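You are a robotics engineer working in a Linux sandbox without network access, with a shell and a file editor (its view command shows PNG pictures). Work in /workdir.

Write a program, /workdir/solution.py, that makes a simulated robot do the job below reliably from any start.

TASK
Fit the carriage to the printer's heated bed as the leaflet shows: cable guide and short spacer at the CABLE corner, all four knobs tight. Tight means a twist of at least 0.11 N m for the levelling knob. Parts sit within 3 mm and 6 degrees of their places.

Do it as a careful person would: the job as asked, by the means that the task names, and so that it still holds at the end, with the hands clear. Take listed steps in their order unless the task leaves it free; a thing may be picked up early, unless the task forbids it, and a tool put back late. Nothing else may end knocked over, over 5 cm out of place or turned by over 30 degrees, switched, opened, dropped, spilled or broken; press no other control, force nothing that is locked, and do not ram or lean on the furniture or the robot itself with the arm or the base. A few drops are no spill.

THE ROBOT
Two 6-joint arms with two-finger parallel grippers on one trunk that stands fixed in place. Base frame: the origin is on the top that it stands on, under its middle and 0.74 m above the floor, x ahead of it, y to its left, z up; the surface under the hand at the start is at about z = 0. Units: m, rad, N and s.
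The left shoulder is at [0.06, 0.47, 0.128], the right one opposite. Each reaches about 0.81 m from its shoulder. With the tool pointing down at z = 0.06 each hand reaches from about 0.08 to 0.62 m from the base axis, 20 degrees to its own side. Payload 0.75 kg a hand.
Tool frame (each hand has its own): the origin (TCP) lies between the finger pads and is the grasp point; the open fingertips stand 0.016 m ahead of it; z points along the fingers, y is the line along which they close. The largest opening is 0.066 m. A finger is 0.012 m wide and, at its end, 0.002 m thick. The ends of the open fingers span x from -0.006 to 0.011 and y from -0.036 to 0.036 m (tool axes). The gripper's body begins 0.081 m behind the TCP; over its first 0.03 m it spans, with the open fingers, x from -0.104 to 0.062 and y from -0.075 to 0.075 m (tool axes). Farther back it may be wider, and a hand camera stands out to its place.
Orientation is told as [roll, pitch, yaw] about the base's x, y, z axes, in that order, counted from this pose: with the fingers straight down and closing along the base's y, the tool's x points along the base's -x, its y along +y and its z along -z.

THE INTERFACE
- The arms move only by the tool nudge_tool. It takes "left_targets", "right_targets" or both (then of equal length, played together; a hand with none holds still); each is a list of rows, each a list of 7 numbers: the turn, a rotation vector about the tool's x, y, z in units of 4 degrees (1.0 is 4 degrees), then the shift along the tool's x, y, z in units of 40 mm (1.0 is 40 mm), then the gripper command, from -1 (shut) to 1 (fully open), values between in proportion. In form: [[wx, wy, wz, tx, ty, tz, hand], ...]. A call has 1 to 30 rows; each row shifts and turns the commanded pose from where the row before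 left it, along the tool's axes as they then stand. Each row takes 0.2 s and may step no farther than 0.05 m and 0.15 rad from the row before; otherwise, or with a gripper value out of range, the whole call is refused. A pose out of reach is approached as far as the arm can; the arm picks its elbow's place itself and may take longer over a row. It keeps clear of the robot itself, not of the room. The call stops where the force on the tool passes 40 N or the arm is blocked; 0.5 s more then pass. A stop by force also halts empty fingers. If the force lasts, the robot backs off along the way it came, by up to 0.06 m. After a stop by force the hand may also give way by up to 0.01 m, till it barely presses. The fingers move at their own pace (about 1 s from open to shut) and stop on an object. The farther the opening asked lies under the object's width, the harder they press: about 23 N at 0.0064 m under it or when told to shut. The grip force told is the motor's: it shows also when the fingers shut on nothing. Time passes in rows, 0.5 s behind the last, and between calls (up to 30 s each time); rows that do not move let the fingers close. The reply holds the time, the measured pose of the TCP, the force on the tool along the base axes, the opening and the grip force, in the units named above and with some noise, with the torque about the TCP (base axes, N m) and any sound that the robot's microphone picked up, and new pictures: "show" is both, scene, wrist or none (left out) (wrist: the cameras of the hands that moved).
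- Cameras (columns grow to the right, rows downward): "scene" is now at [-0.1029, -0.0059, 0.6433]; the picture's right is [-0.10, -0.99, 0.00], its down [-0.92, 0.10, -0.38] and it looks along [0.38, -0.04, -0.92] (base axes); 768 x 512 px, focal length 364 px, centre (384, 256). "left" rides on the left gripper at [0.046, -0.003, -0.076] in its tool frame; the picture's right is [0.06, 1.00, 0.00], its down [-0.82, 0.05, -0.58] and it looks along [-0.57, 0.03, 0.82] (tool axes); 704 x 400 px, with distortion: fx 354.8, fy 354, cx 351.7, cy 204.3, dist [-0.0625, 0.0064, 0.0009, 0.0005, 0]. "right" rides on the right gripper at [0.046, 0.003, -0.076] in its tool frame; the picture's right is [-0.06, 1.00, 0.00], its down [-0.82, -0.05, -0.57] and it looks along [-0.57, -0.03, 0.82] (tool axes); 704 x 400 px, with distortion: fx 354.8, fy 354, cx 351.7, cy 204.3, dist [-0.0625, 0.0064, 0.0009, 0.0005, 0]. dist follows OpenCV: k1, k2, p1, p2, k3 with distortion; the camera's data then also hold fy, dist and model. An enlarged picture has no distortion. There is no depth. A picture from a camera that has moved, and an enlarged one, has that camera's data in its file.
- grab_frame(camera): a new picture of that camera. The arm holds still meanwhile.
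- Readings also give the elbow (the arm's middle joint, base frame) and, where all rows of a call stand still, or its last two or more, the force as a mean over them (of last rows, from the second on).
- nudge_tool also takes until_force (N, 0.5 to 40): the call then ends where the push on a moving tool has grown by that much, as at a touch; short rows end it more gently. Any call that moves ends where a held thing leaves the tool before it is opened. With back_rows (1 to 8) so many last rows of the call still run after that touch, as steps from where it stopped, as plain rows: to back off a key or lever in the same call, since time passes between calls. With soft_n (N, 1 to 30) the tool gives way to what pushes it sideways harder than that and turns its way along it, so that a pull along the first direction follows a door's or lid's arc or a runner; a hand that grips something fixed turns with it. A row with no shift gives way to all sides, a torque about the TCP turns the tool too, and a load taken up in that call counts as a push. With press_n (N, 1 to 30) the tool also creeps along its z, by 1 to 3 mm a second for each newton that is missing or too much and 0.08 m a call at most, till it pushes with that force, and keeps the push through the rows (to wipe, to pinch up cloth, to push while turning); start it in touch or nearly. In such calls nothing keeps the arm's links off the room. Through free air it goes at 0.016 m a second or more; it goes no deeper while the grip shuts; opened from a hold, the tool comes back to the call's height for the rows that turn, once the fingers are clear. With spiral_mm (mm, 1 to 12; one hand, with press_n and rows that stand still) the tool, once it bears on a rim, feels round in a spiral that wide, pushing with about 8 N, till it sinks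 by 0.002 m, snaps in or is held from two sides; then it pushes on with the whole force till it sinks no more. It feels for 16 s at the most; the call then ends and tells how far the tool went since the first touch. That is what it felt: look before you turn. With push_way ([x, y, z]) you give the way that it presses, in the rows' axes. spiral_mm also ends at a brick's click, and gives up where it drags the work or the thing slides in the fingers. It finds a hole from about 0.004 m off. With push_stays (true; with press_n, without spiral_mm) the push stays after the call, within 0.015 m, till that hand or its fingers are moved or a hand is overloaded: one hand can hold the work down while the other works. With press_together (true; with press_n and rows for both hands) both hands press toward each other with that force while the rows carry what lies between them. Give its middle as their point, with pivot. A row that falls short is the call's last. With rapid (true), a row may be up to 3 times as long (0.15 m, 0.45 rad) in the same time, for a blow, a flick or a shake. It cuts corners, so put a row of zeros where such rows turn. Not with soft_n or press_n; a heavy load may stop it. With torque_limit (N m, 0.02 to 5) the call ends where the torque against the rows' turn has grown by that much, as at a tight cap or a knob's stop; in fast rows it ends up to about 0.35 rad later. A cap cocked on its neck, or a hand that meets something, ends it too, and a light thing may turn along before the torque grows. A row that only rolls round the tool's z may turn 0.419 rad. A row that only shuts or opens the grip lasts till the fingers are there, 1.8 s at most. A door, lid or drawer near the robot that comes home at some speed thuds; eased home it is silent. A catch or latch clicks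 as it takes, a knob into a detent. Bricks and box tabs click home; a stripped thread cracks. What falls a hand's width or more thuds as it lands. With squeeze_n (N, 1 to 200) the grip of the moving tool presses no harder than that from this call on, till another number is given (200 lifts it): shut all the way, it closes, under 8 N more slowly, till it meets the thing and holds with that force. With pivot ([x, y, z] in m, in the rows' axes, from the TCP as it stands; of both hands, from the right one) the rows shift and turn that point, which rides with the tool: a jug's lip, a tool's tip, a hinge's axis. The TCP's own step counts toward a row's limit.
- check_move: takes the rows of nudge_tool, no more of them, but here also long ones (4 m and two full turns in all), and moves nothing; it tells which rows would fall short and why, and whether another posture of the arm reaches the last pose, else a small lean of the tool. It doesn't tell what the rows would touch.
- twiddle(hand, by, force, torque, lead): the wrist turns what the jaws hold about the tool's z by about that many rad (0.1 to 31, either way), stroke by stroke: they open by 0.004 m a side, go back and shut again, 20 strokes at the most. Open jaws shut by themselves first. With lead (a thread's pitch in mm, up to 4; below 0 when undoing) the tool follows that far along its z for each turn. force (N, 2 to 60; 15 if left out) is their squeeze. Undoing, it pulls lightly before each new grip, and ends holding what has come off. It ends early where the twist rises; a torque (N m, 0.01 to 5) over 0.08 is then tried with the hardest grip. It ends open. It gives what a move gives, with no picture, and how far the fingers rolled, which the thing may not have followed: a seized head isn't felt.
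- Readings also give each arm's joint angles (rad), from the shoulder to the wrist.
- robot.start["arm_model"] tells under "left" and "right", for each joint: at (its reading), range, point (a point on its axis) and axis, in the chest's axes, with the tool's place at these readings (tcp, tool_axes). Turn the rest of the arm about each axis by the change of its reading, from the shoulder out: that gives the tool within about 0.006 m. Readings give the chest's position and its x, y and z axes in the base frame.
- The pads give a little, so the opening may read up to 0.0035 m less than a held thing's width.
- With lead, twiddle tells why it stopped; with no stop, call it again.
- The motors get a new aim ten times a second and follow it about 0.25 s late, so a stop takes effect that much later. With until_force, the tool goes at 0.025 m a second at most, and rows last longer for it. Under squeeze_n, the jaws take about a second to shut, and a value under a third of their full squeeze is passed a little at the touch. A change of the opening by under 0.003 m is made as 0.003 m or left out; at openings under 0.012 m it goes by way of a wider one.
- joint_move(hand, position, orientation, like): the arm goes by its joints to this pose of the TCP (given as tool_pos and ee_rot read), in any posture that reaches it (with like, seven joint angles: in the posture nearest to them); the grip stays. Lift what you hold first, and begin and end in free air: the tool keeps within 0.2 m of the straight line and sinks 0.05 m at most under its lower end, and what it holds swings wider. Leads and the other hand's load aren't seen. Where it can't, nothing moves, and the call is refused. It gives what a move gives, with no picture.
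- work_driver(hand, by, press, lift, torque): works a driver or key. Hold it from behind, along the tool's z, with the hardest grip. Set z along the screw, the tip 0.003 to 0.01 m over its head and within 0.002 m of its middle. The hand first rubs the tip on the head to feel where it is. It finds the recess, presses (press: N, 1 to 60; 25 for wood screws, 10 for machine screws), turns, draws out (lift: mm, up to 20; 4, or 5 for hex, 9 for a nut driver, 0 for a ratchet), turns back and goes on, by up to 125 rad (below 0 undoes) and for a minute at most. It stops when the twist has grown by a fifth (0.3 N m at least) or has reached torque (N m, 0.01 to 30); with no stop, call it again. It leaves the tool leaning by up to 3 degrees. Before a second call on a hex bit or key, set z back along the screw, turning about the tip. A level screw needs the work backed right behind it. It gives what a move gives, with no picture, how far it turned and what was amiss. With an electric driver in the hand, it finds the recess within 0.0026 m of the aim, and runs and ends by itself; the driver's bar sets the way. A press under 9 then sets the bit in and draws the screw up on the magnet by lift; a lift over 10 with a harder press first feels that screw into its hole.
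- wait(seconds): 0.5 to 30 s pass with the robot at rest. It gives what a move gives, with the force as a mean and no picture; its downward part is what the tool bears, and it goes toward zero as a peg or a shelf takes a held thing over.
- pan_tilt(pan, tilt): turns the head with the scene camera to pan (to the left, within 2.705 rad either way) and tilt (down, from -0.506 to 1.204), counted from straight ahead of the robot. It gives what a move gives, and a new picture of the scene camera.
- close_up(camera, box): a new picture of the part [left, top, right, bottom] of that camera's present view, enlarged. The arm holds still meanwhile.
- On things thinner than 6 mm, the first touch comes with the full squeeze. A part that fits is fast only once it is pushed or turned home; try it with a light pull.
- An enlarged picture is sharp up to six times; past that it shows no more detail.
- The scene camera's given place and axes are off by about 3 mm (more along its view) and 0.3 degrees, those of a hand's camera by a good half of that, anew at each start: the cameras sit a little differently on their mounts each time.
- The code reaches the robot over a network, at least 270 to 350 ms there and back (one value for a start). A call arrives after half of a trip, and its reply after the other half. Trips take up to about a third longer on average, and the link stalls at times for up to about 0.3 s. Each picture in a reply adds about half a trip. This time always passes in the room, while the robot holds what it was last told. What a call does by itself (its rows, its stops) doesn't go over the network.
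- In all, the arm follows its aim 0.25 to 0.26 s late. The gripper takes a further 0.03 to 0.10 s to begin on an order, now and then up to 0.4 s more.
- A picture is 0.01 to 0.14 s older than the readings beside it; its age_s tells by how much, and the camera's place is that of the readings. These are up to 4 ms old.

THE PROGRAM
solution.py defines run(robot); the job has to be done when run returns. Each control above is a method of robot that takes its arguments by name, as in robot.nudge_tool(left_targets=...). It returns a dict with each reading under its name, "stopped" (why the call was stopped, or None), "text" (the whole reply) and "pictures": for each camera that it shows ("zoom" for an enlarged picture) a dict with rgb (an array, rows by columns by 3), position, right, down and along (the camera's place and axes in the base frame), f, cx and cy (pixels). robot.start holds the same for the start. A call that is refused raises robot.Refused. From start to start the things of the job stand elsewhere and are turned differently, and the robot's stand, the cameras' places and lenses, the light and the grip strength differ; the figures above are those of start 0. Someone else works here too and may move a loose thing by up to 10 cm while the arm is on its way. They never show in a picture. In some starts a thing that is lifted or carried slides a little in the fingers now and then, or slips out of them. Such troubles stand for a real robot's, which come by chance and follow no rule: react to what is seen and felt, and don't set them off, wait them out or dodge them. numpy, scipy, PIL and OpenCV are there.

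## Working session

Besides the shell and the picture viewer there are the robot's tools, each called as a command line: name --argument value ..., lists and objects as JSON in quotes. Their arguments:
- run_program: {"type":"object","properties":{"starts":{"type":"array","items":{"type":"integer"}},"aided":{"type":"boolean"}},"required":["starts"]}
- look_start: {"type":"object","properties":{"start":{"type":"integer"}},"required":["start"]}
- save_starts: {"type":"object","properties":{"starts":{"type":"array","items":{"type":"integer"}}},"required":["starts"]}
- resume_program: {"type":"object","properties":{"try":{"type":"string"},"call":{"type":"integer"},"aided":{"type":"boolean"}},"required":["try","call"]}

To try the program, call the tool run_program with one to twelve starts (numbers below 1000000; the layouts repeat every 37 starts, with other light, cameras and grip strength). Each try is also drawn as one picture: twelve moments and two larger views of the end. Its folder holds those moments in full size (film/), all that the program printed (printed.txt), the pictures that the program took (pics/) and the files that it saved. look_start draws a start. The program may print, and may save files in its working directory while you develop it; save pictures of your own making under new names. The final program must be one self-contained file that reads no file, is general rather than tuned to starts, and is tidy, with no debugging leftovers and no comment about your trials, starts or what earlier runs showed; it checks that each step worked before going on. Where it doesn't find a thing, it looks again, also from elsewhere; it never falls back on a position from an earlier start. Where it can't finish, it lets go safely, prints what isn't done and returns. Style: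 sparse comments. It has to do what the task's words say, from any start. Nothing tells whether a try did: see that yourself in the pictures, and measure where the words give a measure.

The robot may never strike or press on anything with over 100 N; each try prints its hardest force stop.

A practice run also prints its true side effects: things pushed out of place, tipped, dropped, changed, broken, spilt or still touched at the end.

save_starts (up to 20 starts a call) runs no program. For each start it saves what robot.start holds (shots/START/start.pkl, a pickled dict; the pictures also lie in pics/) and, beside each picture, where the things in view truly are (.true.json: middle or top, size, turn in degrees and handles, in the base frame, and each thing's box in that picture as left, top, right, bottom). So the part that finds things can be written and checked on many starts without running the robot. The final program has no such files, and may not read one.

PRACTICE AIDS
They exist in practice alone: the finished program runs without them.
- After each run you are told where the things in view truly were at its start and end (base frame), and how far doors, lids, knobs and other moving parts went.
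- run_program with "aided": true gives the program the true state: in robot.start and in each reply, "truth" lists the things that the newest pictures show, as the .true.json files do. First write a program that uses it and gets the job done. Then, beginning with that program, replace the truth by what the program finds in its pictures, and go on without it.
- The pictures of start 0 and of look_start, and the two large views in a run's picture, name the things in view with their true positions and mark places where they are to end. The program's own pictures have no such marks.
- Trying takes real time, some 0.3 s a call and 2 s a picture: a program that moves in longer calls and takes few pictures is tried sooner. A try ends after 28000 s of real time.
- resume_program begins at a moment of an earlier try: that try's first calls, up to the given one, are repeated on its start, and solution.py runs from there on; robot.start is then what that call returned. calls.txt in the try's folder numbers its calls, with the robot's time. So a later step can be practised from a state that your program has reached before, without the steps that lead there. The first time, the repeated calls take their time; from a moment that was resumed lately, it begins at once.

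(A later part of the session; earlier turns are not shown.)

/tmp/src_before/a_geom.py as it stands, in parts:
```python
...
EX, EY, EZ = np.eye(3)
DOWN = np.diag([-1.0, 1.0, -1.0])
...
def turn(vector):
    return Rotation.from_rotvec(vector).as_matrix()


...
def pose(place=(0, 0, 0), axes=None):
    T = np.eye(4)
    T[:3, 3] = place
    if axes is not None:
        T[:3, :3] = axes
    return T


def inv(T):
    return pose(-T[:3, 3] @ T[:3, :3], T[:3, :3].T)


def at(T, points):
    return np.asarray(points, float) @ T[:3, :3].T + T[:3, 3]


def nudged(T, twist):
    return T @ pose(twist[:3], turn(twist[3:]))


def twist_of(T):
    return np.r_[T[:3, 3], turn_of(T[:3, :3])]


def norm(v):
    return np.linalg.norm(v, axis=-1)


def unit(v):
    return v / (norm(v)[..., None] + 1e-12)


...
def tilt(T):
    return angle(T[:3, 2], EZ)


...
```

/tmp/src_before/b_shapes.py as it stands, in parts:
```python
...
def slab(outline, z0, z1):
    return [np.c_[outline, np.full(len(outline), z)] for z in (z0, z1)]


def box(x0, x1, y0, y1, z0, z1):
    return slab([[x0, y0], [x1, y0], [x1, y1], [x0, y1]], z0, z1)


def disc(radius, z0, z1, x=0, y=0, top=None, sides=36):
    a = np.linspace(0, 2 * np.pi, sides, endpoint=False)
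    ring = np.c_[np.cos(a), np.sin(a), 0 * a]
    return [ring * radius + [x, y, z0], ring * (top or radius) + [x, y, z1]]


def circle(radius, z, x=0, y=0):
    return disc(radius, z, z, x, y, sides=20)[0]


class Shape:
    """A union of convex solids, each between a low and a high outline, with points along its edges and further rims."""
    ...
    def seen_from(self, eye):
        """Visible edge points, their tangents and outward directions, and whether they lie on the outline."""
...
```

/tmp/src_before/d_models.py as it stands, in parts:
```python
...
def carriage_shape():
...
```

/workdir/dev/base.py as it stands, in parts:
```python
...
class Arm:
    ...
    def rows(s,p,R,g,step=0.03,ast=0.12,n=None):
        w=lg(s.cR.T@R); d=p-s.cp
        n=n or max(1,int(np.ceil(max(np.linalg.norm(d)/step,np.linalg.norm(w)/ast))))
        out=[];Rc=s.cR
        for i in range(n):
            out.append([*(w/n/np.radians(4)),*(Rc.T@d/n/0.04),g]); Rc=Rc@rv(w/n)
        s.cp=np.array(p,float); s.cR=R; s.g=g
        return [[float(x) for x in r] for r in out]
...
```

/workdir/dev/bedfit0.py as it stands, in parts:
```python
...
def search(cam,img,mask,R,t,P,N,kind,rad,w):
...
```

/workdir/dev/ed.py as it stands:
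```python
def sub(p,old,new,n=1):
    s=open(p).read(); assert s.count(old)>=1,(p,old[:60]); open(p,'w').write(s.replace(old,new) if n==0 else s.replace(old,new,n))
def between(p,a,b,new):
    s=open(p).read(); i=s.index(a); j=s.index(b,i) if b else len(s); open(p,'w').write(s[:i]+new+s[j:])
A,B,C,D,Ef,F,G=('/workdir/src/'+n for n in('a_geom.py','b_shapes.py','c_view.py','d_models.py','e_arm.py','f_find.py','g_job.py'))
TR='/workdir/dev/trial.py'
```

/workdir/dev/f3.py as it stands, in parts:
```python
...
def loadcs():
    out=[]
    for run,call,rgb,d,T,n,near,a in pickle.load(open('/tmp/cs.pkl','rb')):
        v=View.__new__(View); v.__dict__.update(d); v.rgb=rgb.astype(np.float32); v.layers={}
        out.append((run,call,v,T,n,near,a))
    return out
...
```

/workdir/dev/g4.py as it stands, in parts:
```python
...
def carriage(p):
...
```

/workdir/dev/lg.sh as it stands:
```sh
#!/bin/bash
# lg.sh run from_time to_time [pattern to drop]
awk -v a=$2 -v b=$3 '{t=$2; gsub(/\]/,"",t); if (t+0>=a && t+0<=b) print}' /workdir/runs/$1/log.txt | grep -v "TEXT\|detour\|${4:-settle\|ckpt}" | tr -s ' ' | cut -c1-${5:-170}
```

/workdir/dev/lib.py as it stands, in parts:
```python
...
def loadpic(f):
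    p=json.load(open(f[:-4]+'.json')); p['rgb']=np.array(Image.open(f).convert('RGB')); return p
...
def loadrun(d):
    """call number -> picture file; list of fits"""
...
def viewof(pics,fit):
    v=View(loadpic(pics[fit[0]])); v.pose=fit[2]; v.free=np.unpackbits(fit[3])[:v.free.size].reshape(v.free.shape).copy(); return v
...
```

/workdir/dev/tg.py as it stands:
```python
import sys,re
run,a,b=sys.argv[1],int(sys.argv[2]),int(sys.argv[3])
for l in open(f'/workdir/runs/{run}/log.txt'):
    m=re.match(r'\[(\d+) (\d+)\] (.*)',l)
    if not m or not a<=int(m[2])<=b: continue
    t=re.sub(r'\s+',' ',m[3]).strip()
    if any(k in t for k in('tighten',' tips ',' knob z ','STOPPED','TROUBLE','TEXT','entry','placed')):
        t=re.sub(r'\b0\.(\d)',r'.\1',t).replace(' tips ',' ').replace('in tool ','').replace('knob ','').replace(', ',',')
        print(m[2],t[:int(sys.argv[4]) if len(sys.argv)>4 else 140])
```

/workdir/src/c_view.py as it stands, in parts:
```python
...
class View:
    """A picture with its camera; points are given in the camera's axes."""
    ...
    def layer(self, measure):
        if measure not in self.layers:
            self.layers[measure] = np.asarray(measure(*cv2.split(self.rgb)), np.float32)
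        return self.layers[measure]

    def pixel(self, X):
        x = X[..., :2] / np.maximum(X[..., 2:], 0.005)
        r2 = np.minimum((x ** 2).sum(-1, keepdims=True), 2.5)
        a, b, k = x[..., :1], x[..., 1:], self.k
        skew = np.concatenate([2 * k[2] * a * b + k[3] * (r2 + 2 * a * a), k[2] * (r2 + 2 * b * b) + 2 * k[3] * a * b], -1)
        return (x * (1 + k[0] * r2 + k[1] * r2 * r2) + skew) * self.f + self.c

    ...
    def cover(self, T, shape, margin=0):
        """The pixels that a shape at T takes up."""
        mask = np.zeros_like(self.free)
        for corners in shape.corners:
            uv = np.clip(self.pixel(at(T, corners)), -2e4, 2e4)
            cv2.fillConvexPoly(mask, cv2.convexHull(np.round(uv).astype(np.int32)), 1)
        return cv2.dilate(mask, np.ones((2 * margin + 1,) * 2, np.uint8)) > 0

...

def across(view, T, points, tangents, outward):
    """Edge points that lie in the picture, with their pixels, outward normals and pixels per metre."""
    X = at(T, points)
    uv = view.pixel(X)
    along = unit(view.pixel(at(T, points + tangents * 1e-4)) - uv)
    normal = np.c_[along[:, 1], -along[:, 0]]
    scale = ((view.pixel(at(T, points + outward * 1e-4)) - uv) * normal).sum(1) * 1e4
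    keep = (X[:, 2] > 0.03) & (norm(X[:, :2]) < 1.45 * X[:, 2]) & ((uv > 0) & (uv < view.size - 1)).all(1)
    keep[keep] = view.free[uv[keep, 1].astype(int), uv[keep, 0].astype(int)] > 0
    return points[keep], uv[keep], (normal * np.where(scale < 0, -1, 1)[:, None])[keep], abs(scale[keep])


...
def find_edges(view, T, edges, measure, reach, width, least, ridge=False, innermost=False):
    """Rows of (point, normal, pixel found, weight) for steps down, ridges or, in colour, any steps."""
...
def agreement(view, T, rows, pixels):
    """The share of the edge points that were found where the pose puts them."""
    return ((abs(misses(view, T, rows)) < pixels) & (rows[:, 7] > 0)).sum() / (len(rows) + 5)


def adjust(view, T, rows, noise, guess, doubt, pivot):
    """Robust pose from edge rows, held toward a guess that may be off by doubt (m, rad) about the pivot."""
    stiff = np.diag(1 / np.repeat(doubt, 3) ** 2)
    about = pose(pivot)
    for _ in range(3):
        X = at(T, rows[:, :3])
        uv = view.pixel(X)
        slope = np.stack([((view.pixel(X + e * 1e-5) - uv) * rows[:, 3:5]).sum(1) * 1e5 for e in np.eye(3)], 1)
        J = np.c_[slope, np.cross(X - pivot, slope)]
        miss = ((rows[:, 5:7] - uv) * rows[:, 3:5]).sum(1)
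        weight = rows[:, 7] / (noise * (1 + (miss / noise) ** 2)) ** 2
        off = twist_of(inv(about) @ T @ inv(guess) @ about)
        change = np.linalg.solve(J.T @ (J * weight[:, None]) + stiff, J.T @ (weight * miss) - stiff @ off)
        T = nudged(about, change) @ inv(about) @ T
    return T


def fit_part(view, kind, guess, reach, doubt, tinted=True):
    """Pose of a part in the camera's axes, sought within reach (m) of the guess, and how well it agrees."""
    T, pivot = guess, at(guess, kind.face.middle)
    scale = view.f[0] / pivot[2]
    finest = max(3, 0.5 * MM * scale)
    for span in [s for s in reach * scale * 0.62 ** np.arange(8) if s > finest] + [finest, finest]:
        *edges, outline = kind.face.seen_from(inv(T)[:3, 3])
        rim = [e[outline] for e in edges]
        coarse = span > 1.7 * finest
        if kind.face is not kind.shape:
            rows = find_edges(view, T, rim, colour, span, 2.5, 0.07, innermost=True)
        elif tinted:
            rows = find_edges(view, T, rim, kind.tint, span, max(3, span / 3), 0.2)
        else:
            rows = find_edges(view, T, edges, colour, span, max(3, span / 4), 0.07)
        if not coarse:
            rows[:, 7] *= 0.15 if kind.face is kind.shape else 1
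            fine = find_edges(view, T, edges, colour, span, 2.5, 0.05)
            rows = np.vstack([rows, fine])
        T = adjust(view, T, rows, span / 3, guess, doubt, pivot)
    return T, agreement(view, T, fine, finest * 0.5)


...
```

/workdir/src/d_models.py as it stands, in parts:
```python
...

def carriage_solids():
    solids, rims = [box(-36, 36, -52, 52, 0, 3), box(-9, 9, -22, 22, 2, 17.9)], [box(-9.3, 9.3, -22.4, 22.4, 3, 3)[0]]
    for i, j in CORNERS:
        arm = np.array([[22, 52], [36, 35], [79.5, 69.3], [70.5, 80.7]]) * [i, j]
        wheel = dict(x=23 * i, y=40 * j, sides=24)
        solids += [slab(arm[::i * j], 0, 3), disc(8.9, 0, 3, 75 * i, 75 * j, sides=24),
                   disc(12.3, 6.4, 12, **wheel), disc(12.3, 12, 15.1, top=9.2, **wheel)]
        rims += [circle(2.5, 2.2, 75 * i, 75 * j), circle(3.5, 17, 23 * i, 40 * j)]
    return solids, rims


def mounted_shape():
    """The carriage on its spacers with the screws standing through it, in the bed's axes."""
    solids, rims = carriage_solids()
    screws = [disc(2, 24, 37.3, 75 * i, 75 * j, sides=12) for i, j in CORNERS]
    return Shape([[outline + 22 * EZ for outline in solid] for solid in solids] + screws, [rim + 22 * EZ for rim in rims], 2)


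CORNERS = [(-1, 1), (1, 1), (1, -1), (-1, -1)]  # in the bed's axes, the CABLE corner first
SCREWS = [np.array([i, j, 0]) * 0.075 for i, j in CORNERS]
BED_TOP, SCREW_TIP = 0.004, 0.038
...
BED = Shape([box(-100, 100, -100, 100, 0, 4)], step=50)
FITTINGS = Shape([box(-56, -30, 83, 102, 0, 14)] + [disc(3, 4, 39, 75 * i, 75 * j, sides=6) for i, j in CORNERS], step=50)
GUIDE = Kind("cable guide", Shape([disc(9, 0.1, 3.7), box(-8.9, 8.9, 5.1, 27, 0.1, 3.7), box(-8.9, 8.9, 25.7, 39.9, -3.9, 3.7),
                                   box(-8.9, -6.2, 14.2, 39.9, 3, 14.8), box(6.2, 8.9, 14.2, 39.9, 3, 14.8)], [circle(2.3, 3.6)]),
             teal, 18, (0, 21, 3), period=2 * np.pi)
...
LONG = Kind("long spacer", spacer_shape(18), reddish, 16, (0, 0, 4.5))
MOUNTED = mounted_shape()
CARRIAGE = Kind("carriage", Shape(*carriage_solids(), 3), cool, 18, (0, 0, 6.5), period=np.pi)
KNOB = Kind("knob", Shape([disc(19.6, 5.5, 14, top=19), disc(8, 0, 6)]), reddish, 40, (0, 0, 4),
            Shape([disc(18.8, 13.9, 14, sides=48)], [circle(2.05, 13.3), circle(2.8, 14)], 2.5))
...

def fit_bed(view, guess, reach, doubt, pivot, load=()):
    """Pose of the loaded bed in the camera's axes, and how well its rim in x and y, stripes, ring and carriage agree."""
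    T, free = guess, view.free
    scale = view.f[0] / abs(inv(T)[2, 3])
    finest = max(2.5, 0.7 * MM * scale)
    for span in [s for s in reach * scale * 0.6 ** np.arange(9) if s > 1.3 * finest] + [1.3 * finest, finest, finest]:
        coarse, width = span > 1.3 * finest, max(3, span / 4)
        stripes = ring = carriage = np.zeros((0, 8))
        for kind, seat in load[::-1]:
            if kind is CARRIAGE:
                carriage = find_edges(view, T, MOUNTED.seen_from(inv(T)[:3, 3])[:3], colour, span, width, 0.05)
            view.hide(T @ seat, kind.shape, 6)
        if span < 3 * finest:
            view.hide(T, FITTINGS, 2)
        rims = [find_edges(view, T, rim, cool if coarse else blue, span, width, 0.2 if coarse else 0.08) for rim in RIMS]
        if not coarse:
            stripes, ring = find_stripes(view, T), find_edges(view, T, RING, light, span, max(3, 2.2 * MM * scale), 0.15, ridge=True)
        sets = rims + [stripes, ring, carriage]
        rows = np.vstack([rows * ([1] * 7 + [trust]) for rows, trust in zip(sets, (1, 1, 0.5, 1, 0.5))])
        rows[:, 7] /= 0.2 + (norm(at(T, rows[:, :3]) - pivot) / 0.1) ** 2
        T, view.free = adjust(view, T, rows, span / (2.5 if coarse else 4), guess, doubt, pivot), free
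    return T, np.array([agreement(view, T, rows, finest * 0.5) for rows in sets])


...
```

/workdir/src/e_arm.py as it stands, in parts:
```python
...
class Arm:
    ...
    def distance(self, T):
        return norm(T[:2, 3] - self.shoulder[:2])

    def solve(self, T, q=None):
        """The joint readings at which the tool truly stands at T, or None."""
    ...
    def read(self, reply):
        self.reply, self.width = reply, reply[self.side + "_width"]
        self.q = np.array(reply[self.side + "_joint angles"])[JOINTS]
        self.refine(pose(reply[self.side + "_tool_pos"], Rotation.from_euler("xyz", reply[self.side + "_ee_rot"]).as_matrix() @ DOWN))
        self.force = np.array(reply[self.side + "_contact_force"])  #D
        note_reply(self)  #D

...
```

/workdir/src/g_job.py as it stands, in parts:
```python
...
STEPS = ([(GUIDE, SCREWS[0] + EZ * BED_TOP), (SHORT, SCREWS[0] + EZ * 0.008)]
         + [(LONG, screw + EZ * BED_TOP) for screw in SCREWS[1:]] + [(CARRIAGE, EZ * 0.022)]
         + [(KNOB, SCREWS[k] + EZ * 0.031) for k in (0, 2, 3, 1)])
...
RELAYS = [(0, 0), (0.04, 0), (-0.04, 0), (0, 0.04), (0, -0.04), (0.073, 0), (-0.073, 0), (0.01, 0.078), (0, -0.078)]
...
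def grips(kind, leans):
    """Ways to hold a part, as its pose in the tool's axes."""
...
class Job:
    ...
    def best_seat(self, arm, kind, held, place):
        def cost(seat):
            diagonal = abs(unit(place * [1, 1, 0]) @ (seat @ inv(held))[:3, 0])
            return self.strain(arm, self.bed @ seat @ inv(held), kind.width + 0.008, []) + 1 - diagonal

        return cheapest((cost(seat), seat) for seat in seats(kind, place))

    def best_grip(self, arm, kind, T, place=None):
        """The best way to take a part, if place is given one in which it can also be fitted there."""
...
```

```bash
cd /workdir/dev && cp -r ../src /tmp/src_015 && cat > /tmp/e.py <<'E'
exec(open('/workdir/dev/ed.py').read())
between(D,'def carriage_solids','CORNERS = ','''def carriage_shape():
    solids, rims = [box(-35.9, 35.9, -51.8, 51.8, 0, 4), box(-8.8, 8.8, -21.4, 21.4, 2, 19.5)], [box(-9.1, 9.1, -21.8, 21.8, 4, 4)[0]]
    for i, j in CORNERS:
        arm = np.array([[21.3, 51.8], [35.9, 34.7], [79.5, 69.3], [70.3, 80.9]]) * [i, j]
        wheel = dict(x=22.6 * i, y=39.1 * j, sides=24)
        solids += [slab(arm[::i * j], 0, 4), disc(9, 0, 4, 75 * i, 75 * j, sides=24),
                   disc(11.9, 10, 14, **wheel), disc(11.9, 14, 17.1, top=9, **wheel)]
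        rims += [circle(3.5, 4, 75 * i, 75 * j), circle(3.5, 18.9, 22.6 * i, 39.1 * j)]
    return Shape(solids, rims, 2.5)


''')
sub(D,'MOUNTED = mounted_shape()\n','')
sub(D,'Shape(*carriage_solids(), 3), cool, 18, (0, 0, 6.5)','carriage_shape(), cool, 18, (0, 0, 7.5)')
between(C,'def adjust(','def fit_part','''def adjust(view, T, rows, noise, guess, doubt, pivot, loose=0):
    """Robust pose from edge rows, held toward a guess that may be off by doubt (m, rad) about the pivot.

    The last rows, as many as loose, belong to a part with some play in the plane and are shifted by it."""
    stiff = np.diag(1 / np.r_[np.repeat(doubt, 3), PLAY] ** 2)
    about, play = pose(pivot), np.zeros(3)
    flat = np.stack(np.broadcast_arrays(EX, EY, np.cross(EZ, rows[:, :3])), 2)
    flat[:len(rows) - loose] = 0
    for _ in range(3):
        X = at(T, rows[:, :3])
        uv = view.pixel(X)
        slope = np.stack([((view.pixel(X + e * 1e-5) - uv) * rows[:, 3:5]).sum(1) * 1e5 for e in np.eye(3)], 1)
        J = np.c_[slope, np.cross(X - pivot, slope), np.einsum("ij,ijk->ik", slope @ T[:3, :3], flat)]
        miss = ((rows[:, 5:7] - uv) * rows[:, 3:5]).sum(1)
        weight = rows[:, 7] / (noise * (1 + (miss / noise) ** 2)) ** 2
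        off = np.r_[twist_of(inv(about) @ T @ inv(guess) @ about), play]
        change = np.linalg.solve(J.T @ (J * weight[:, None]) + stiff, J.T @ (weight * miss) - stiff @ off)
        T, play = nudged(about, change[:6]) @ inv(about) @ T, play + change[6:]
        rows[:, :3] += flat @ change[6:]
    return T


''')
sub(C,'''def across(view''','''PLAY = [0.0005, 0.0005, 0.003]  # of the carriage on its screws, in x, y and yaw


def across(view''')
sub(D,'''                carriage = find_edges(view, T, MOUNTED.seen_from(inv(T)[:3, 3])[:3], colour, span, width, 0.05)
''','''                carriage = find_edges(view, T @ seat, kind.shape.seen_from(inv(T @ seat)[:3, 3])[:3], colour, span, width, 0.05)
                carriage[:, :3] = at(seat, carriage[:, :3])
''')
sub(D,'''        rows[:, 7] /= 0.2 + (norm(at(T, rows[:, :3]) - pivot) / 0.1) ** 2
        T, view.free = adjust(view, T, rows, span / (2.5 if coarse else 4), guess, doubt, pivot), free
    return T, np.array([agreement(view, T, rows, finest * 0.5) for rows in sets])''','''        rows[:, 7] /= NEAR0 + (norm(at(T, rows[:, :3]) - pivot) / 0.1) ** 2 * NEAR1
        T, view.free = adjust(view, T, rows, span / (2.5 if coarse else 4), guess, doubt, pivot, len(carriage) * LOOSE), free
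    return T, np.array([agreement(view, T, part, finest * 0.5) for part in np.split(rows, np.cumsum([len(s) for s in sets[:-1]]))])''')
sub(D,'def fit_bed(','NEAR0, NEAR1, LOOSE = 0.2, 1, 1\n\n\ndef fit_bed(')
E
python3 /tmp/e.py && cat > f5.py <<'E'
exec(open('/workdir/dev/f3.py').read().split("if __name__")[0])
CS=loadcs(); p,off,Ts=pickle.load(open('/tmp/f4.pkl','rb'))
for NEAR0,NEAR1,LOOSE in [(0.2,1,0),(0.2,1,1),(0.6,.5,1),(1,0,1)]:
    rng=np.random.default_rng(0); E=[];A=[]
    for (run,call,v,_,nl,near,a),T in zip(CS,Ts):
        if norm(near)<0.04 and False: continue
        load=[(k,pose(pl)) for k,pl in STEPS[:nl]]
        scr=min(SCREWS,key=lambda s:norm(s-near))+EZ*0.038
        for rep in range(1):
            g=T@pose(near)@pose(rng.normal(size=3)*0.002,turn(rng.normal(size=3)*0.008))@pose(-near)
            fits=[fit_bed(v,g,r,(r*.7,.012),at(g,near),load) for r in (0.003,0.007,0.014)]
            T2,ag=max(fits,key=lambda f:f[1]@[1,1,.5,.5,3])
            e=(at(inv(T)@T2,scr)-scr)*1e3; E.append([norm(e[:2]),abs(e[2]),np.degrees(tilt(inv(T)@T2))]); A.append(ag[4])
    E=np.array(E); print(NEAR0,NEAR1,LOOSE,'med',np.median(E,0),'max',E.max(0),'ag',np.round(np.min(A),2),np.round(np.mean(A),2)); print('  ',np.round(E[:,0],1))
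E
time python3 f5.py
```

```text
0.2 1 0 med [0.465 0.492 0.294] max [1.081 1.873 1.118] ag 0.64 0.77
   [0.3 0.5 0.4 0.5 0.8 0.3 0.4 0.  0.7 0.7 0.1 0.7 0.7 0.1 0.3 0.2 0.2 0.7 0.8 0.9 1.1 0.3 1.  0.6]
0.2 1 1 med [0.134 0.144 0.123] max [0.613 0.698 0.484] ag 0.7 0.78
   [0.2 0.1 0.2 0.4 0.3 0.4 0.3 0.1 0.3 0.1 0.1 0.1 0.1 0.3 0.1 0.1 0.  0.1 0.5 0.1 0.1 0.  0.4 0.6]
0.6 0.5 1 med [0.122 0.1   0.078] max [0.672 0.73  0.392] ag 0.71 0.78
   [0.1 0.1 0.2 0.2 0.3 0.4 0.1 0.1 0.3 0.1 0.  0.1 0.  0.3 0.1 0.1 0.  0.1 0.5 0.1 0.1 0.  0.3 0.7]
1 0 1 med [0.108 0.137 0.067] max [0.658 0.714 0.4  ] ag 0.71 0.78
   [0.1 0.1 0.2 0.2 0.3 0.3 0.1 0.1 0.3 0.1 0.  0.1 0.  0.3 0.1 0.1 0.  0.1 0.4 0.1 0.1 0.  0.3 0.7]
real	0m20.235s
user	0m19.948s
sys	0m0.244s
```

```bash
cd /workdir/dev && cat > /tmp/e.py <<'E'
exec(open('/workdir/dev/ed.py').read())
sub(D,'NEAR0, NEAR1, LOOSE = 0.2, 1, 1\n\n\n','')
sub(D,'NEAR0 + (norm(at(T, rows[:, :3]) - pivot) / 0.1) ** 2 * NEAR1','0.4 + (norm(at(T, rows[:, :3]) - pivot) / 0.115) ** 2')
sub(D,'len(carriage) * LOOSE','len(carriage)')
E
python3 /tmp/e.py; cd /workdir; bash dev/lg.sh 015_start10 1085 1130 | cut -c1-150 | head -30; echo; bash dev/lg.sh 015_start10 1400 1456 | cut -c1-150 | tail -22; ls shots | tr '\n' ' '; ls shots/1 shots/1/pics
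```

```text
[551 1095] spot knob 1.01 [430.82 142.56 9.82] tilt 0.2 moved [-1.61 -3.48 0.82]
[551 1095] knob by left cost 3.00 lean 0.00 direct False
[558 1110] spot knob 0.83 [430.53 142.49 8.46] tilt 0.2 moved [-0.31 -0.07 -1.32]
[558 1110] pick miss [-0.1 0.54 18.6 ]
[559 1112] slide 18.6 told 8.0 went [ 0.28 -0.69 -7.1 ] F [ 3.3 -2.7 5.2]
[560 1114] slide 18.6 told 15.1 went [ -0.05 -0.48 -16.12] F [0.9 0.7 4. ]
[561 1115] slide 18.6 told 17.6 went [ -0.05 -0.78 -17.42] F [ 3.8 -2.4 5.1]
[562 1116] slide 18.6 told 18.8 went [ -0.85 0.03 -19.61] F [ 2.7 -1.9 4.8]
[563 1118] gripped 0.038 held [-2.44 0. 12.03] tilt 0.4
[565 1120] sight held 0.79 moved [ 0.01 -0.05 0.45] [-0.36 0.08 -0. ] width 0.038
[565 1120] rest 4.86
[567 1124] sight held 0.85 moved [ 0.05 -0.05 -0.15] [ 0.02 0.12 -0. ] width 0.038
[568 1124] sight bed 1 1 [0.73 0. 0.93 0. 0.63] moved [ 1.08 -5.26 -0.06] [ 0.04 -0.16 -0.38]
[568 1124] TROUBLE the left arm does not reach there

[739 1417] spot knob 0.99 [113.41 167. 2.74] tilt 0.5 moved [ 3.53 -1.25 -6.26]
[739 1417] knob by left cost 3.45 lean 0.00 direct False
[746 1432] spot knob 0.86 [113.37 166.81 1.54] tilt 0.5 moved [-0.12 -0.04 -1. ]
[746 1432] pick miss [ 0.63 -0.03 17.73]
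[747 1434] slide 17.7 told 8.0 went [-0.72 0.32 -7.91] F [ 0.5 -2.5 6.5]
[748 1436] slide 17.7 told 15.9 went [ -0.93 0.64 -16.15] F [ 1.2 -2.6 5.8]
[749 1437] slide 17.7 told 17.5 went [ -1.04 0.64 -17.45] F [ 0.4 -0.8 5.9]
[750 1438] gripped 0.0376 held [-0.83 0. 15.17] tilt 0.0
[752 1441] sight held 0.85 moved [-0. 0.09 0.33] [ 0.22 -0.36 -0. ] width 0.0376
[752 1441] rest 3.62
[754 1445] sight held 0.76 moved [-0.04 -0.05 0.02] [ 0.15 -0.1 0. ] width 0.0376
[755 1445] sight bed 1 1 [0.84 0. 0.96 0. 0.64] moved [-0.8 -9.95 1.33] [ 1.2 -0.74 -0.74]
[755 1445] TROUBLE the left arm does not reach there
[758 1453] bed [ 0.34 -0.12 0.01 0.02 0.01 0.03] [0.73 0.82 0.98 0. 0.58]
[759 1453] cable guide at [0.02 0.01 0.01] 0.41
[759 1453] cable guide at [0.03 0.02 0.01] 0.45
[759 1453] cable guide at [ 0.37 -0.03 0.01] 0.46
[759 1453] short spacer at [0.1 0.47 0.02] 0.31
[759 1453] short spacer at [0.12 0.55 0.02] 0.45
[759 1453] rest 6.60
[759 1453] TROUBLE the left arm does not reach there
0 1 10 11 12 13 14 15 16 17 18 19 2 3 4 5 6 7 8 9 shots/1:
pics
start.pkl

shots/1/pics:
000_left.json
000_left.png
000_left.true.json
000_right.json
000_right.png
000_right.true.json
000_scene.json
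000_scene.png
000_scene.true.json
```

```bash
cd /workdir/dev && cat > f6.py <<'E'
exec(open('/workdir/dev/lib.py').read())
for s in range(20):
    st=pickle.load(open(f'/workdir/shots/{s}/start.pkl','rb')); tr=json.load(open(f'/workdir/shots/{s}/pics/000_scene.true.json'))
    tr=tr['things'] if isinstance(tr,dict) else tr
    sh={k:(np.array(st['arm_model'][k]['point'])[1]+st['chest position'])[:2] for k in('left','right')}
    g=lambda n:[t for t in tr if n in t['name']]
    b=g('heated')[0]; B=pose([*b['centre'][:2],0],turn(EZ*np.radians(b['yaw'])))
    d=lambda p:'/'.join(f"{norm(np.array(p[:2])-sh[k])*100:.0f}" for k in sh)
    c=g('bed carriage'); parts=[t['centre'] for t in tr if any(k in t['name'] for k in('knob','t spacer','g spacer','guide'))]
    print(s,'bed',np.round(b['centre'][:2],2),round(b['yaw']),d(b['centre']),'| screws',*[d(at(B,x)) for x in SCREWS],'| carr',c and d(c[0]['centre']),'| parts',len(parts),f"{min(norm(np.array(p[:2])-sh['left']) for p in parts)*100:.0f}-{max(norm(np.array(p[:2])-sh['left']) for p in parts)*100:.0f}")
E
python3 f6.py
```

```text
0 bed [0.21 0.01] -85 48/50 | screws 44/60 58/47 55/41 40/55 | carr 76/26 | parts 9 16-35
1 bed [0.3  0.03] -85 50/56 | screws 48/66 60/54 55/45 41/59 | carr 74/28 | parts 9 15-34
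2 bed [ 0.24 -0.03] -91 53/47 | screws 50/57 63/44 59/38 44/53 | carr 76/26 | parts 9 22-37
3 bed [0.24 0.02] -93 48/52 | screws 46/62 58/48 53/43 39/58 | carr 78/24 | parts 9 21-36
4 bed [ 0.32 -0.08] -90 61/47 | screws 58/58 71/46 65/37 51/50 | carr 83/25 | parts 9 25-49
5 bed [0.29 0.06] -84 47/57 | screws 44/68 57/56 52/47 38/61 | carr 72/32 | parts 9 17-34
6 bed [ 0.28 -0.05] -92 56/48 | screws 54/58 66/46 61/38 46/52 | carr 80/29 | parts 9 23-42
7 bed [ 0.28 -0.04] -89 55/49 | screws 52/59 65/47 60/39 45/53 | carr 81/26 | parts 9 18-45
8 bed [0.23 0.  ] -93 50/50 | screws 47/60 60/46 54/41 40/56 | carr 76/23 | parts 9 17-38
9 bed [ 0.31 -0.03] -88 55/51 | screws 53/61 65/49 60/41 46/54 | carr 84/29 | parts 9 22-41
10 bed [ 0.31 -0.08] 1 61/46 | screws 51/49 58/56 71/45 65/36 | carr 87/26 | parts 9 29-51
11 bed [ 0.27 -0.04] -90 56/48 | screws 53/58 66/45 61/38 46/52 | carr 79/23 | parts 9 25-45
12 bed [0.22 0.02] -84 48/51 | screws 44/61 58/49 55/41 40/56 | carr 74/27 | parts 9 20-34
13 bed [0.23 0.02] -90 48/52 | screws 44/62 57/48 53/43 38/58 | carr 69/33 | parts 9 17-36
14 bed [ 0.32 -0.09] 169 62/47 | screws 72/44 64/37 51/51 61/57 | carr 90/31 | parts 9 31-47
15 bed [0.22 0.  ] -87 49/50 | screws 45/59 59/46 55/40 41/55 | carr 75/25 | parts 9 17-35
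16 bed [ 0.28 -0.03] -90 54/49 | screws 51/59 64/47 59/39 45/53 | carr 75/32 | parts 9 25-43
17 bed [ 0.22 -0.02] -85 52/47 | screws 47/58 61/45 58/38 43/52 | carr 78/22 | parts 9 21-39
18 bed [0.35 0.01] -92 54/56 | screws 53/66 65/54 57/46 44/60 | carr 78/32 | parts 9 21-45
19 bed [0.22 0.  ] -1 49/50 | screws 40/56 46/60 59/46 54/41 | carr 76/27 | parts 9 21-34
```

```bash
cd /workdir/dev && ls ../ckpt | grep '^10_' | tr '\n' ' '; cat > ck.py <<'E'
exec(open('/workdir/dev/lib.py').read())
class FakeRobot: pass
def loadck(f):
    class U(pickle.Unpickler):
        def persistent_load(self,k): return FakeRobot() if k=='robot' else globals()[k]
    return U(open(f,'rb')).load()[0]
E
cat > f7.py <<'E'
exec(open('/workdir/dev/ck.py').read())
f=sorted(glob.glob('/workdir/ckpt/10_*.pkl'),key=lambda f:float(f.split('_')[-1][:-4]))[-1]
job=loadck(f); print(f,len(job.fitted),twist_of(job.bed))
arm,taker=job.arms; arm.kind=KNOB; arm.held=next(grips(KNOB,[0]))
for x,y in RELAYS:
    cost,seat=job.best_seat(arm,KNOB,arm.held,np.array([x,y,BED_TOP]))
    things=[(FITTINGS,np.eye(4))]+[(k.shape,T) for k,T in job.fitted]
    print(x,y,round(cost,2),[round(shape.distance(at(inv(T)@seat,KNOB.shape.hull)).min()*1e3) for shape,T in things],round(job.best_grip(taker,KNOB,job.bed@seat,STEPS[-1][1])[0],2),arm.distance(job.bed@seat).round(3))
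for r in np.arange(0.5,0.7,0.02):
    print(round(r,2),[None if (q:=arm.solve(pose([*(arm.shoulder[:2]+r*unit(np.array([.5,-1]))),z],DOWN))) is None else q[2].round(2).item() for z in(0.03,0.06,0.09,0.12)],end='; ')
E
python3 f7.py
```

```text
10_1080.6.pkl 10_1224.7.pkl 10_127.2.pkl 10_1402.3.pkl 10_183.7.pkl 10_295.2.pkl 10_36.9.pkl 10_420.1.pkl 10_486.0.pkl 10_569.7.pkl 10_63.5.pkl 10_646.0.pkl 10_786.2.pkl 10_902.4.pkl /workdir/ckpt/10_1402.3.pkl 9 [ 0.345 -0.12   0.001 -0.014  0.01   0.041]
0 0 inf [63, 62, 44, 41, 41, 41, 4, 65, 65, 65] 2.39 0.655
0.04 0 inf [53, 86, 65, 26, 26, 62, 4, 96, 42, 96] 2.98 0.672
-0.04 0 inf [53, 54, 29, 62, 62, 26, 4, 42, 96, 42] 2.9 0.64
0 0.04 inf [25, 46, 29, 26, 62, 62, 4, 42, 96, 96] 2.99 0.618
0 -0.04 inf [60, 100, 65, 62, 26, 26, 4, 96, 42, 42] 2.88 0.692
0.073 0 inf [53, 119, 83, 21, 21, 80, 17, 125, 34, 125] 0.37 0.687
-0.073 0 inf [53, 46, 24, 80, 80, 21, 17, 34, 125, 34] 0.21 0.629
0.01 0.078 2.66 [20, 56, 31, 15, 81, 86, 7, 44, 125, 134] 1.3 0.588
0 -0.078 inf [46, 138, 86, 83, 21, 21, 7, 129, 34, 34] 0.87 0.727
0.5 [1.34, 1.3, 1.24, 1.17]; 0.52 [1.21, 1.17, 1.11, 1.03]; 0.54 [1.07, 1.02, 0.95, 0.86]; 0.56 [0.9, 0.84, 0.75, 0.63]; 0.58 [0.68, 0.58, 0.42, None]; 0.6 [None, None, None, None]; 0.62 [None, None, None, None]; 0.64 [None, None, None, None]; 0.66 [None, None, None, None]; 0.68 [None, None, None, None]; 
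```

```bash
cd /workdir && grep -h "tighten .* variant" runs/015_start{7,9,10}/log.txt | tr -s ' ' | cut -c1-90; grep -h -B3 -A14 "STOPPED" runs/015_start10/log.txt | grep -v "spot knob" | tr -s ' ' | sed 's/\b0\./\./g' | cut -c1-215 | head -48
```

```text
[372 688] tighten left variant 2 stroke 2.8 -2.8
[442 846] tighten left variant 2 stroke 2.8 -2.8
[464 889] tighten left variant 2 stroke 2.8 -2.8
[561 1060] tighten right variant 3 stroke -2.8 2.8
[748 1316] tighten left variant 0 stroke 2.8 -2.8
[385 743] tighten left variant 0 stroke 2.8 -2.8
[334 646] tighten right variant 1 stroke -2.8 2.8
[462 902] tighten right variant 2 stroke -2.8 2.8
[523 1037] tighten right variant 2 stroke -2.8 2.8
[614 1225] tighten right variant 3 stroke -2.8 2.8
[534 1060] stroke 0 knob z 26.94 in tool [ .99 .18 -.62] truth [([.421, -.193, .033], -10.0, 0)] bed [([.343, -.121], 3.0)]
[536 1064] shut tips [-1.6 .04 27.92] q6 -2.799 lead -1 tau -.005 F [-5.4, -4.0, 2.7] w .0395 g 7.6
[537 1066] TEXT stopped in row 3 (right hand): the torque grew by the amount asked; the commanded pose is now the measured one
[537 1066] STOPPED stopped in row 3 (right hand): the torque grew by the amount asked; the commanded pose is now the measured one :: lead [ .18 -8.61 -6.76 5.93 7.62 5292.21]
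[537 1066] end tips [ .13 .26 27.81] q6 -2.492 lead 0 tau .035 F [6.5, 4.9, 2.9] w .0388 g 10.1
[539 1068] done knob z 26.59 in tool [-.29 .1 -2.88] truth [([.42, -.193, .033], -11.0, 0)] bed [([.342, -.121], 2.0)]
[541 1072] creep tips [ .07 .36 27.7 ] q6 -2.493 lead 21 tau -.124 F [-1.3, -1.5, .3] w .038 g 22.0
[542 1073] creep tips [ .07 .36 27.7 ] q6 -2.490 lead 38 tau -.275 F [5.5, 3.5, 1.4] w .038 g 22.1
[544 1075] probed knob z 26.60 in tool [-.24 .1 -3. ] truth [([.42, -.193, .033], -11.0, 0)] bed [([.342, -.121], 2.0)]
[547 1081] ckpt 8 False call 547
[551 1095] knob by left cost 3.00 lean .00 direct False
[554 1101] settle 0 miss [-.9 1.88 3.11] spin [-.02 -.4 .01] dq [ -.29 14.17 -13.77 4.74 5.06 -2.15] trim [-2.34 -4.79 -8.94 -2.46 1.82 -4.25] sg [ 1. 1. 1. 1. -1. 1.]
[555 1104] settle 1 miss [ 1.19 -.54 1.17] spin [-.13 -.09 .02] dq [ 1.04 -.88 5.71 -.64 -2.2 .93] trim [ -2.57 6.54 -19.96 1.33 5.87 -5.97] sg [ 1. 1. 1. 1. -1. 1.]
[556 1107] settle 2 miss [-.18 1.16 -2.95] spin [ .17 .18 -.04] dq [ 1.44 -3.8 -3.79 .19 3.19 2.09] trim [ -2.1 6.15 -17.39 1.04 4.88 -5.55] sg [ 1. 1. 1. 1. -1. 1.]
[557 1110] settle 3 miss [-.7 -.43 1.18] spin [-.08 -.13 -.15] dq [-1.76 4.13 -3.05 .41 1.52 .81] trim [ -1.45 4.43 -19.09 1.12 6.32 -4.61] sg [ 1. 1. 1. 1. -1. 1.]
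--
[572 1132] short spacer at [.12 .55 .02] .44
[572 1132] knob at [.11 .17 .02] 1.02
[572 1132] rest 5.70
[573 1142] STOPPED None :: lead [ -1.47 38.13 -102.88 2.53 36.08 -3.41]
[577 1148] settle 0 miss [ 1.93 1.05 -3.85] spin [.24 .09 .04] dq [ 3.48 -10.52 7.88 .69 -1.86 2.7 ] trim [ -2.24 6.3 -20.47 1.31 7. -4.24] sg [ 1. 1. 1. 1. -1. 1.]
[578 1151] settle 1 miss [-.81 .8 -3.67] spin [ .32 .5 -.18] dq [ 1.26 -9.28 5.98 -4.83 -5.91 4.3 ] trim [ .54 -2.12 -14.16 1.86 5.52 -2.08] sg [ 1. 1. 1. 1. -1. 1.]
[579 1154] settle 2 miss [-.81 .67 -2.22] spin [-.05 .18 -.19] dq [ .54 7.78 -22.68 -3.16 14.14 3.88] trim [ 1.1 -6.29 -11.47 -.31 2.86 -.15] sg [ 1. 1. 1. 1. -1. 1.]
[580 1157] settle 3 miss [-.05 -.63 .69] spin [-.03 -.05 -.01] dq [-.75 -3.58 9.34 .4 -4.84 -.51] trim [ 1.35 -2.79 -21.67 -1.73 9.22 1.6 ] sg [ 1. 1. 1. 1. -1. 1.]
[581 1159] slide 10.7 told 6.0 went [ .19 -.39 -4.1 ] F [ 1.2 -.7 3.2]
[582 1160] slide 10.7 told 10.1 went [-.02 -.78 -7.91] F [-1.3 3. 5.6]
[589 1181] knob by right cost .95 lean .00 direct True
[592 1187] settle 0 miss [-.63 -.32 -1.18] spin [-.12 .02 .02] dq [-1.01 -.58 -3.08 .9 1.73 -.91] trim [-.63 -2.66 -1.63 -1.37 .47 -3.38] sg [ 1. 1. 1. 1. -1. 1.]
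[593 1187] pick miss [ . .49 15.17]
[594 1189] slide 15.2 told 8.0 went [-.38 .58 -7.71] F [2.4 3.4 4.2]
[595 1191] slide 15.2 told 15.5 went [ -.27 .56 -15.61] F [1.6 2.1 5.3]
[596 1193] gripped .038 held [-.78 . 14.76] tilt .1
```

```bash
cd /workdir && cat > /tmp/tz.py <<'E'
import re,sys
for run in sys.argv[1:]:
    for l in open(f'/workdir/runs/{run}/log.txt'):
        if 'variant' in l: print('\n'+run,' '.join(l.split()[2:6]),end=' ')
        m=re.search(r'stroke \d+ knob z +(\S+) in tool \[(.*?)\]',l)
        if m: print('|',','.join(f'{float(x):.1f}' for x in m[2].split()),end=' ')
        m=re.search(r'(shut|end) tips \[(.*?)\]',l)
        if m: print(f'{float(m[2].split()[2]):.1f}',end=' ')
        if ' slide ' in l and 0: print('s',end='')
E
python3 /tmp/tz.py 015_start7 015_start9 015_start10 | cut -c1-330
```

```text
015_start7 tighten left variant 2 | 0.3,0.1,-0.5 30.5 29.9 | 0.2,-0.5,-3.1 29.1 29.0 | 0.3,-0.3,-2.9 29.3 30.2 | -0.0,-0.3,-0.0 31.5 31.1 | 0.0,0.6,0.9 31.7 31.5 | -0.5,-0.2,1.7 31.8 31.4 | -1.0,0.3,2.2 31.6 30.7 | -1.3,0.4,1.9 31.1 32.0 
015_start7 tighten left variant 2 | 0.5,-1.9,-0.2 28.9 28.1 
015_start7 tighten left variant 2 | -0.3,-0.5,0.3 29.5 28.8 
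015_start7 tighten right variant 3 | -0.1,0.2,-0.3 30.2 29.6 | 0.4,0.3,-2.0 28.8 28.6 | 1.1,-2.1,-1.5 29.1 29.0 | -0.1,-2.0,-0.3 29.4 29.2 | -0.5,-0.2,0.4 29.7 29.5 | -0.3,-0.7,0.9 29.8 29.6 | -0.4,-0.6,1.7 30.0 29.6 
015_start7 tighten left variant 0 | -1.3,-0.8,-0.0 33.2 32.3 | -0.3,0.4,-3.1 29.2 29.4 | -0.2,-0.2,-2.5 29.9 30.1 | 0.2,-0.1,-0.5 30.8 30.9 | 0.1,-0.2,0.7 31.7 31.3 | 0.7,-0.4,0.6 31.0 31.2 | -0.7,-0.1,1.9 31.5 31.3 
015_start9 tighten left variant 0 | -1.5,-0.5,-1.2 30.4 29.9 | -0.3,-0.0,-2.1 29.4 29.1 | -0.6,-0.6,-2.1 29.2 29.4 | -0.8,-0.2,-0.6 30.1 29.9 | -1.2,-0.1,-0.0 29.7 29.8 | -2.0,0.8,0.7 30.0 30.2 | -2.1,1.2,1.8 30.6 30.4 
015_start10 tighten right variant 1 | 0.6,-1.1,-0.3 28.6 27.9 | 1.3,-0.7,-3.3 27.6 27.6 | 1.6,-1.8,-3.1 28.4 28.9 | 0.3,-1.2,1.2 30.1 30.3 | -0.1,-1.1,1.6 30.1 29.9 | -0.6,-1.4,2.0 29.9 29.9 
015_start10 tighten right variant 2 | -0.3,0.2,-0.0 34.0 33.6 | 1.7,-0.3,-2.3 33.3 33.2 | 1.6,-1.5,-1.3 33.8 33.9 | 0.3,-0.5,0.1 34.1 34.0 | 0.1,-0.1,0.8 34.3 34.1 | 0.1,-0.2,1.2 34.1 33.8 | 0.1,0.1,1.8 34.0 34.3 
015_start10 tighten right variant 2 | 1.0,0.2,-0.6 27.9 27.8 
015_start10 tighten right variant 3 | 0.1,1.2,-0.3 30.9 30.1 | 0.6,-0.4,-2.4 29.8 29.6 | 1.6,-0.5,-1.7 30.4 30.6 | -0.1,-1.6,0.2 31.4 31.4 | -0.8,-0.9,1.1 31.4 31.4 | -0.6,0.1,1.9 31.9 31.9 | -0.4,0.5,3.1 32.4 31.6 | -1.4,0.2,2.6 31.4 31.4 
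```

```bash
cd /workdir/dev && cat > f8.py <<'E'
exec(open('/workdir/dev/lib.py').read())
def m(r,g,b): return (g-r)/(g+r+25)
for run in ['012_start%d'%k for k in(0,2,3,4,5,6,7,8)]+['015_start%d'%k for k in(1,4,5,7,9,10)]:
    pics,fits=loadrun(run); G=[];B=[]
    for f in [f for f in fits if f[5] and f[5][0]=='cable guide' and f[1] in('spot','placed')][:5]:
        v=viewof(pics,f); k=cv2.erode((v.cover(f[5][1],GUIDE.shape)&(v.free>0)).astype(np.uint8),np.ones((5,5)))>0
        if k.any(): G.append(np.percentile(v.layer(m)[k],[10,50]))
    for f in [f for f in fits if f[1]=='cal'][:6:3]:
        v=viewof(pics,f); k=cv2.erode((v.cover(f[4],BED)&(v.free>0)).astype(np.uint8),np.ones((5,5)))>0
        B.append(np.percentile(v.layer(m)[k],[50,98]))
    print(run,'guide min',np.min(G,0).round(2),'med',np.median(G,0).round(2),'bed',np.round(B,2).tolist())
o=[]
for s in range(20):
    v=View(loadpic(f'/workdir/shots/{s}/pics/000_scene.png')); tr=json.load(open(f'/workdir/shots/{s}/pics/000_scene.true.json')); tr=tr['things'] if isinstance(tr,dict) else tr
    g=[t for t in tr if 'guide' in t['name']][0]; b=[t for t in tr if 'heated' in t['name']][0]
    u=v.pixel(at(inv(v.pose),g['centre'])).astype(int); w=v.pixel(at(inv(v.pose),b['centre'])).astype(int)
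    o.append(f"{np.percentile(v.layer(m)[u[1]-6:u[1]+7,u[0]-6:u[0]+7],70):.2f}/{np.percentile(v.layer(m)[w[1]-25:w[1]+25,w[0]-30:w[0]+30],98):.2f}")
print(*o)
E
python3 f8.py
```

```text
012_start0 guide min [0.22 0.33] med [0.22 0.33] bed [[0.04, 0.06], [0.04, 0.06]]
012_start2 guide min [0.16 0.3 ] med [0.17 0.31] bed [[0.06, 0.08], [0.05, 0.07]]
012_start3 guide min [0.25 0.34] med [0.25 0.34] bed [[0.05, 0.07], [0.02, 0.03]]
012_start4 guide min [0.16 0.28] med [0.19 0.34] bed [[0.05, 0.07], [0.01, 0.03]]Traceback (most recent call last):
  File "/workdir/dev/f8.py", line 11, in <module>
    print(run,'guide min',np.min(G,0).round(2),'med',np.median(G,0).round(2),'bed',np.round(B,2).tolist())
                          ~~~~~~^^^^^
    return _wrapreduction(a, np.minimum, 'min', axis, None, out,
                          keepdims=keepdims, initial=initial, where=where)
    return ufunc.reduce(obj, axis, dtype, out, **passkwargs)
           ~~~~~~~~~~~~^^^^^^^^^^^^^^^^^^^^^^^^^^^^^^^^^^^^^
ValueError: zero-size array to reduction operation minimum which has no identity
```

```bash
cd /workdir/dev && sed -i "s/    print(run,'guide min'/    if G: print(run,'guide min'/; s/for k in(0,2,3,4,5,6,7,8)/for k in(6,7,8)/" f8.py && python3 f8.py
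```

```text
012_start6 guide min [0.21 0.27] med [0.31 0.38] bed [[-0.0, 0.02], [0.04, 0.06]]
012_start7 guide min [0.16 0.23] med [0.18 0.23] bed [[0.06, 0.08], [-0.0, 0.02]]
012_start8 guide min [0.17 0.24] med [0.21 0.29] bed [[0.03, 0.05], [0.02, 0.05]]
015_start1 guide min [0.25 0.34] med [0.29 0.36] bed [[0.05, 0.08], [0.05, 0.07]]
015_start4 guide min [0.22 0.29] med [0.25 0.35] bed [[0.05, 0.07], [0.01, 0.03]]
015_start5 guide min [0.16 0.22] med [0.19 0.25] bed [[0.03, 0.05], [0.02, 0.04]]
015_start7 guide min [0.16 0.22] med [0.16 0.23] bed [[0.06, 0.08], [-0.0, 0.02]]
015_start9 guide min [0.19 0.27] med [0.21 0.3 ] bed [[0.06, 0.09], [0.06, 0.07]]
015_start10 guide min [0.21 0.29] med [0.22 0.29] bed [[0.04, 0.06], [0.03, 0.04]]
0.31/0.04 0.34/0.03 0.25/0.06 0.28/0.04 0.22/0.04 0.28/0.03 0.31/0.04 0.27/0.05 0.30/0.06 0.37/0.03 0.31/0.05 0.31/0.05 0.33/0.04 0.21/0.04 0.31/0.04 0.34/0.08 0.29/0.02 0.34/0.07 0.32/0.04 0.38/0.04
```

```bash
cd /workdir && grep -H "not in the fingers\|has shifted\|left the tool\|leaves the tool\|thud" runs/0{08,09,1?}_*/log.txt | tr -s ' ' | cut -c6-170 | head -20; echo; for r in runs/012_* runs/015_*; do awk -v r=$r '/sight held/{gsub(/[\[\]]/," "); if ($7^2+$8^2+$9^2>4) n++; m++} END{printf "%s %d/%d; ", substr(r,6), n, m}' $r/log.txt; done; cat dev/slips.py | head -20
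```

```text
015_start5/log.txt:[278 544] TROUBLE the carriage is not in the fingers
015_start5/log.txt:[306 597] TROUBLE the carriage is not in the fingers
015_start5/log.txt:[347 675] TROUBLE the carriage is not in the fingers
015_start7/log.txt:[434 833] TEXT stopped in row 11 (left hand): the held thing left the tool; the commanded pose is now the measured one
015_start7/log.txt:[434 833] STOPPED stopped in row 11 (left hand): the held thing left the tool; the commanded pose is now the measured one :: lead [ -3.47 -20.29 -
015_start7/log.txt:[456 876] TEXT stopped in row 6 (left hand): the held thing left the tool; the commanded pose is now the measured one
015_start7/log.txt:[456 876] STOPPED stopped in row 6 (left hand): the held thing left the tool; the commanded pose is now the measured one :: lead [ -2.94 -10.08 -4

012_start0 0/73; 012_start2 2/74; 012_start3 3/32; 012_start4 0/33; 012_start5 0/0; 012_start6 1/93; 012_start7 3/35; 012_start8 1/48; 015_start1 0/36; 015_start10 2/40; 015_start4 1/25; 015_start5 0/24; 015_start7 4/54; 015_start9 0/56; import re,sys,glob,numpy as np
for f in sorted(glob.glob(f'/workdir/runs/{sys.argv[1]}_*/log.txt')):
    prev=''; n=0
    for l in open(f):
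        if 'gripped' in l: n+=1
        m=re.search(r'sight held (\S+) moved \[(.*?)\] \[(.*?)\]',l)
        if m:
            d=np.array(m[2].split(),float); r=np.array(m[3].split(),float)
            if np.abs(d).max()>2 or np.abs(r).max()>3 or float(m[1])<0.6: print(f.split('/')[3],' '.join(l.split())[:110],'|',' '.join(prev.split())[:45])
        if not re.search('TEXT|settle|detour',l): prev=l
    print(f.split('/')[3],n,'grips')
```

```bash
cd /workdir && python3 dev/slips.py 015 | cut -c1-165 | grep -v "start5" | head -24; python3 dev/tg.py 015_start7 815 882 150
```

```text
015_start1 18 grips
015_start10 [285 555] sight held 0.89 moved [-0.07 0.03 3.74] [ 0. -0.47 0.08] width 0.0175 | [279 539] line up 0 miss [ 0.91 0.19 -0.78] [
015_start10 [322 625] sight held 0.82 moved [ 1.21 -0.07 2.19] [ 0.24 5.74 -0.02] width 0.0376 | [314 604] sight bed 1 1 [0.43 0.52 0.29 0.35 
015_start10 14 grips
015_start4 [134 260] sight held 0.77 moved [-0.66 -0.18 -1.93] [ 0.96 3.51 -0.01] width 0.0171 | [132 258] gripped 0.0171 held [ 0.36 0. 16.54
015_start4 10 grips
015_start7 [59 132] sight held 0.81 moved [-0.02 -0.6 -3.26] [ 1.62 -5.63 0.77] width 0.0175 | [56 129] entry cable guide short 28.8 at [ 1.
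015_start7 [281 532] sight held 0.71 moved [-2.73 -0.16 1.3 ] [1.51 1.14 0.1 ] width 0.0129 | [279 530] gripped 0.0131 held [ 3.88 0. 19.17
015_start7 [539 1028] sight held 0.77 moved [ 0.44 -0.2 -0.15] [ 1.25 3.43 -0.03] width 0.0388 | [536 1025] entry knob short 6.1 at [ 0.58 -0.
015_start7 [731 1291] sight held 0.85 moved [0.12 0.1 4.13] [ 0.07 -0.03 0.04] width 0.0388 | [729 1289] gripped 0.0388 held [-0.01 0. 14.9
015_start7 14 grips
015_start9 [651 1264] sight held 0.88 moved [ 1.08 -0.05 -0.55] [ 0.17 6.52 -0.03] width 0.038 | [648 1261] entry knob short 4.1 at [ 2.2 0.78
015_start9 17 grips
819 end [-2.69 -.18 30.73] q6 2.773 lead 27 tau -.223 F [.8,-1.3,1.0] w .0391 g 10.6
824 stroke 7 z 25.08 [-1.31 .37 1.94] truth [([.346,.045,.033],140.0,0)] bed [([.274,-.033],-88.0)]
828 shut [-2.2 -1.33 31.08] q6 -2.804 lead 4 tau -.036 F [2.1,-3.3,.7] w .039 g 7.7
833 TEXT stopped in row 11 (left hand): the held thing left the tool; the commanded pose is now the measured one
833 STOPPED stopped in row 11 (left hand): the held thing left the tool; the commanded pose is now the measured one :: lead [ -3.47 -20.29 -1.08 -5.8 -6.4
833 end [-.23 -5.35 32.05] q6 -1.296 lead -0 tau -.003 F [-2.8,5.3,.7] w .0186 g 8.1
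838 TROUBLE the is not where it was seen
846 tighten left variant 2 stroke 2.8 -2.8
868 stroke 0 z 27.49 [ .52 -1.9 -.2 ] truth [([.362,.047,.033],136.0,0)] bed [([.285,-.026],-91.0)]
873 shut [ 1.7 -1.17 28.94] q6 -2.804 lead -1 tau .027 F [2.6,-1.9,7.4] w .0393 g 8.7
876 TEXT stopped in row 6 (left hand): the held thing left the tool; the commanded pose is now the measured one
876 STOPPED stopped in row 6 (left hand): the held thing left the tool; the commanded pose is now the measured one :: lead [ -2.94 -10.08 -4.02 -1.27 -4.8
876 end [ 3.34 -4.38 28.07] q6 -.806 lead -0 tau .005 F [-.1,-2.5,.6] w .0188 g .4
882 TROUBLE the is not where it was seen
```

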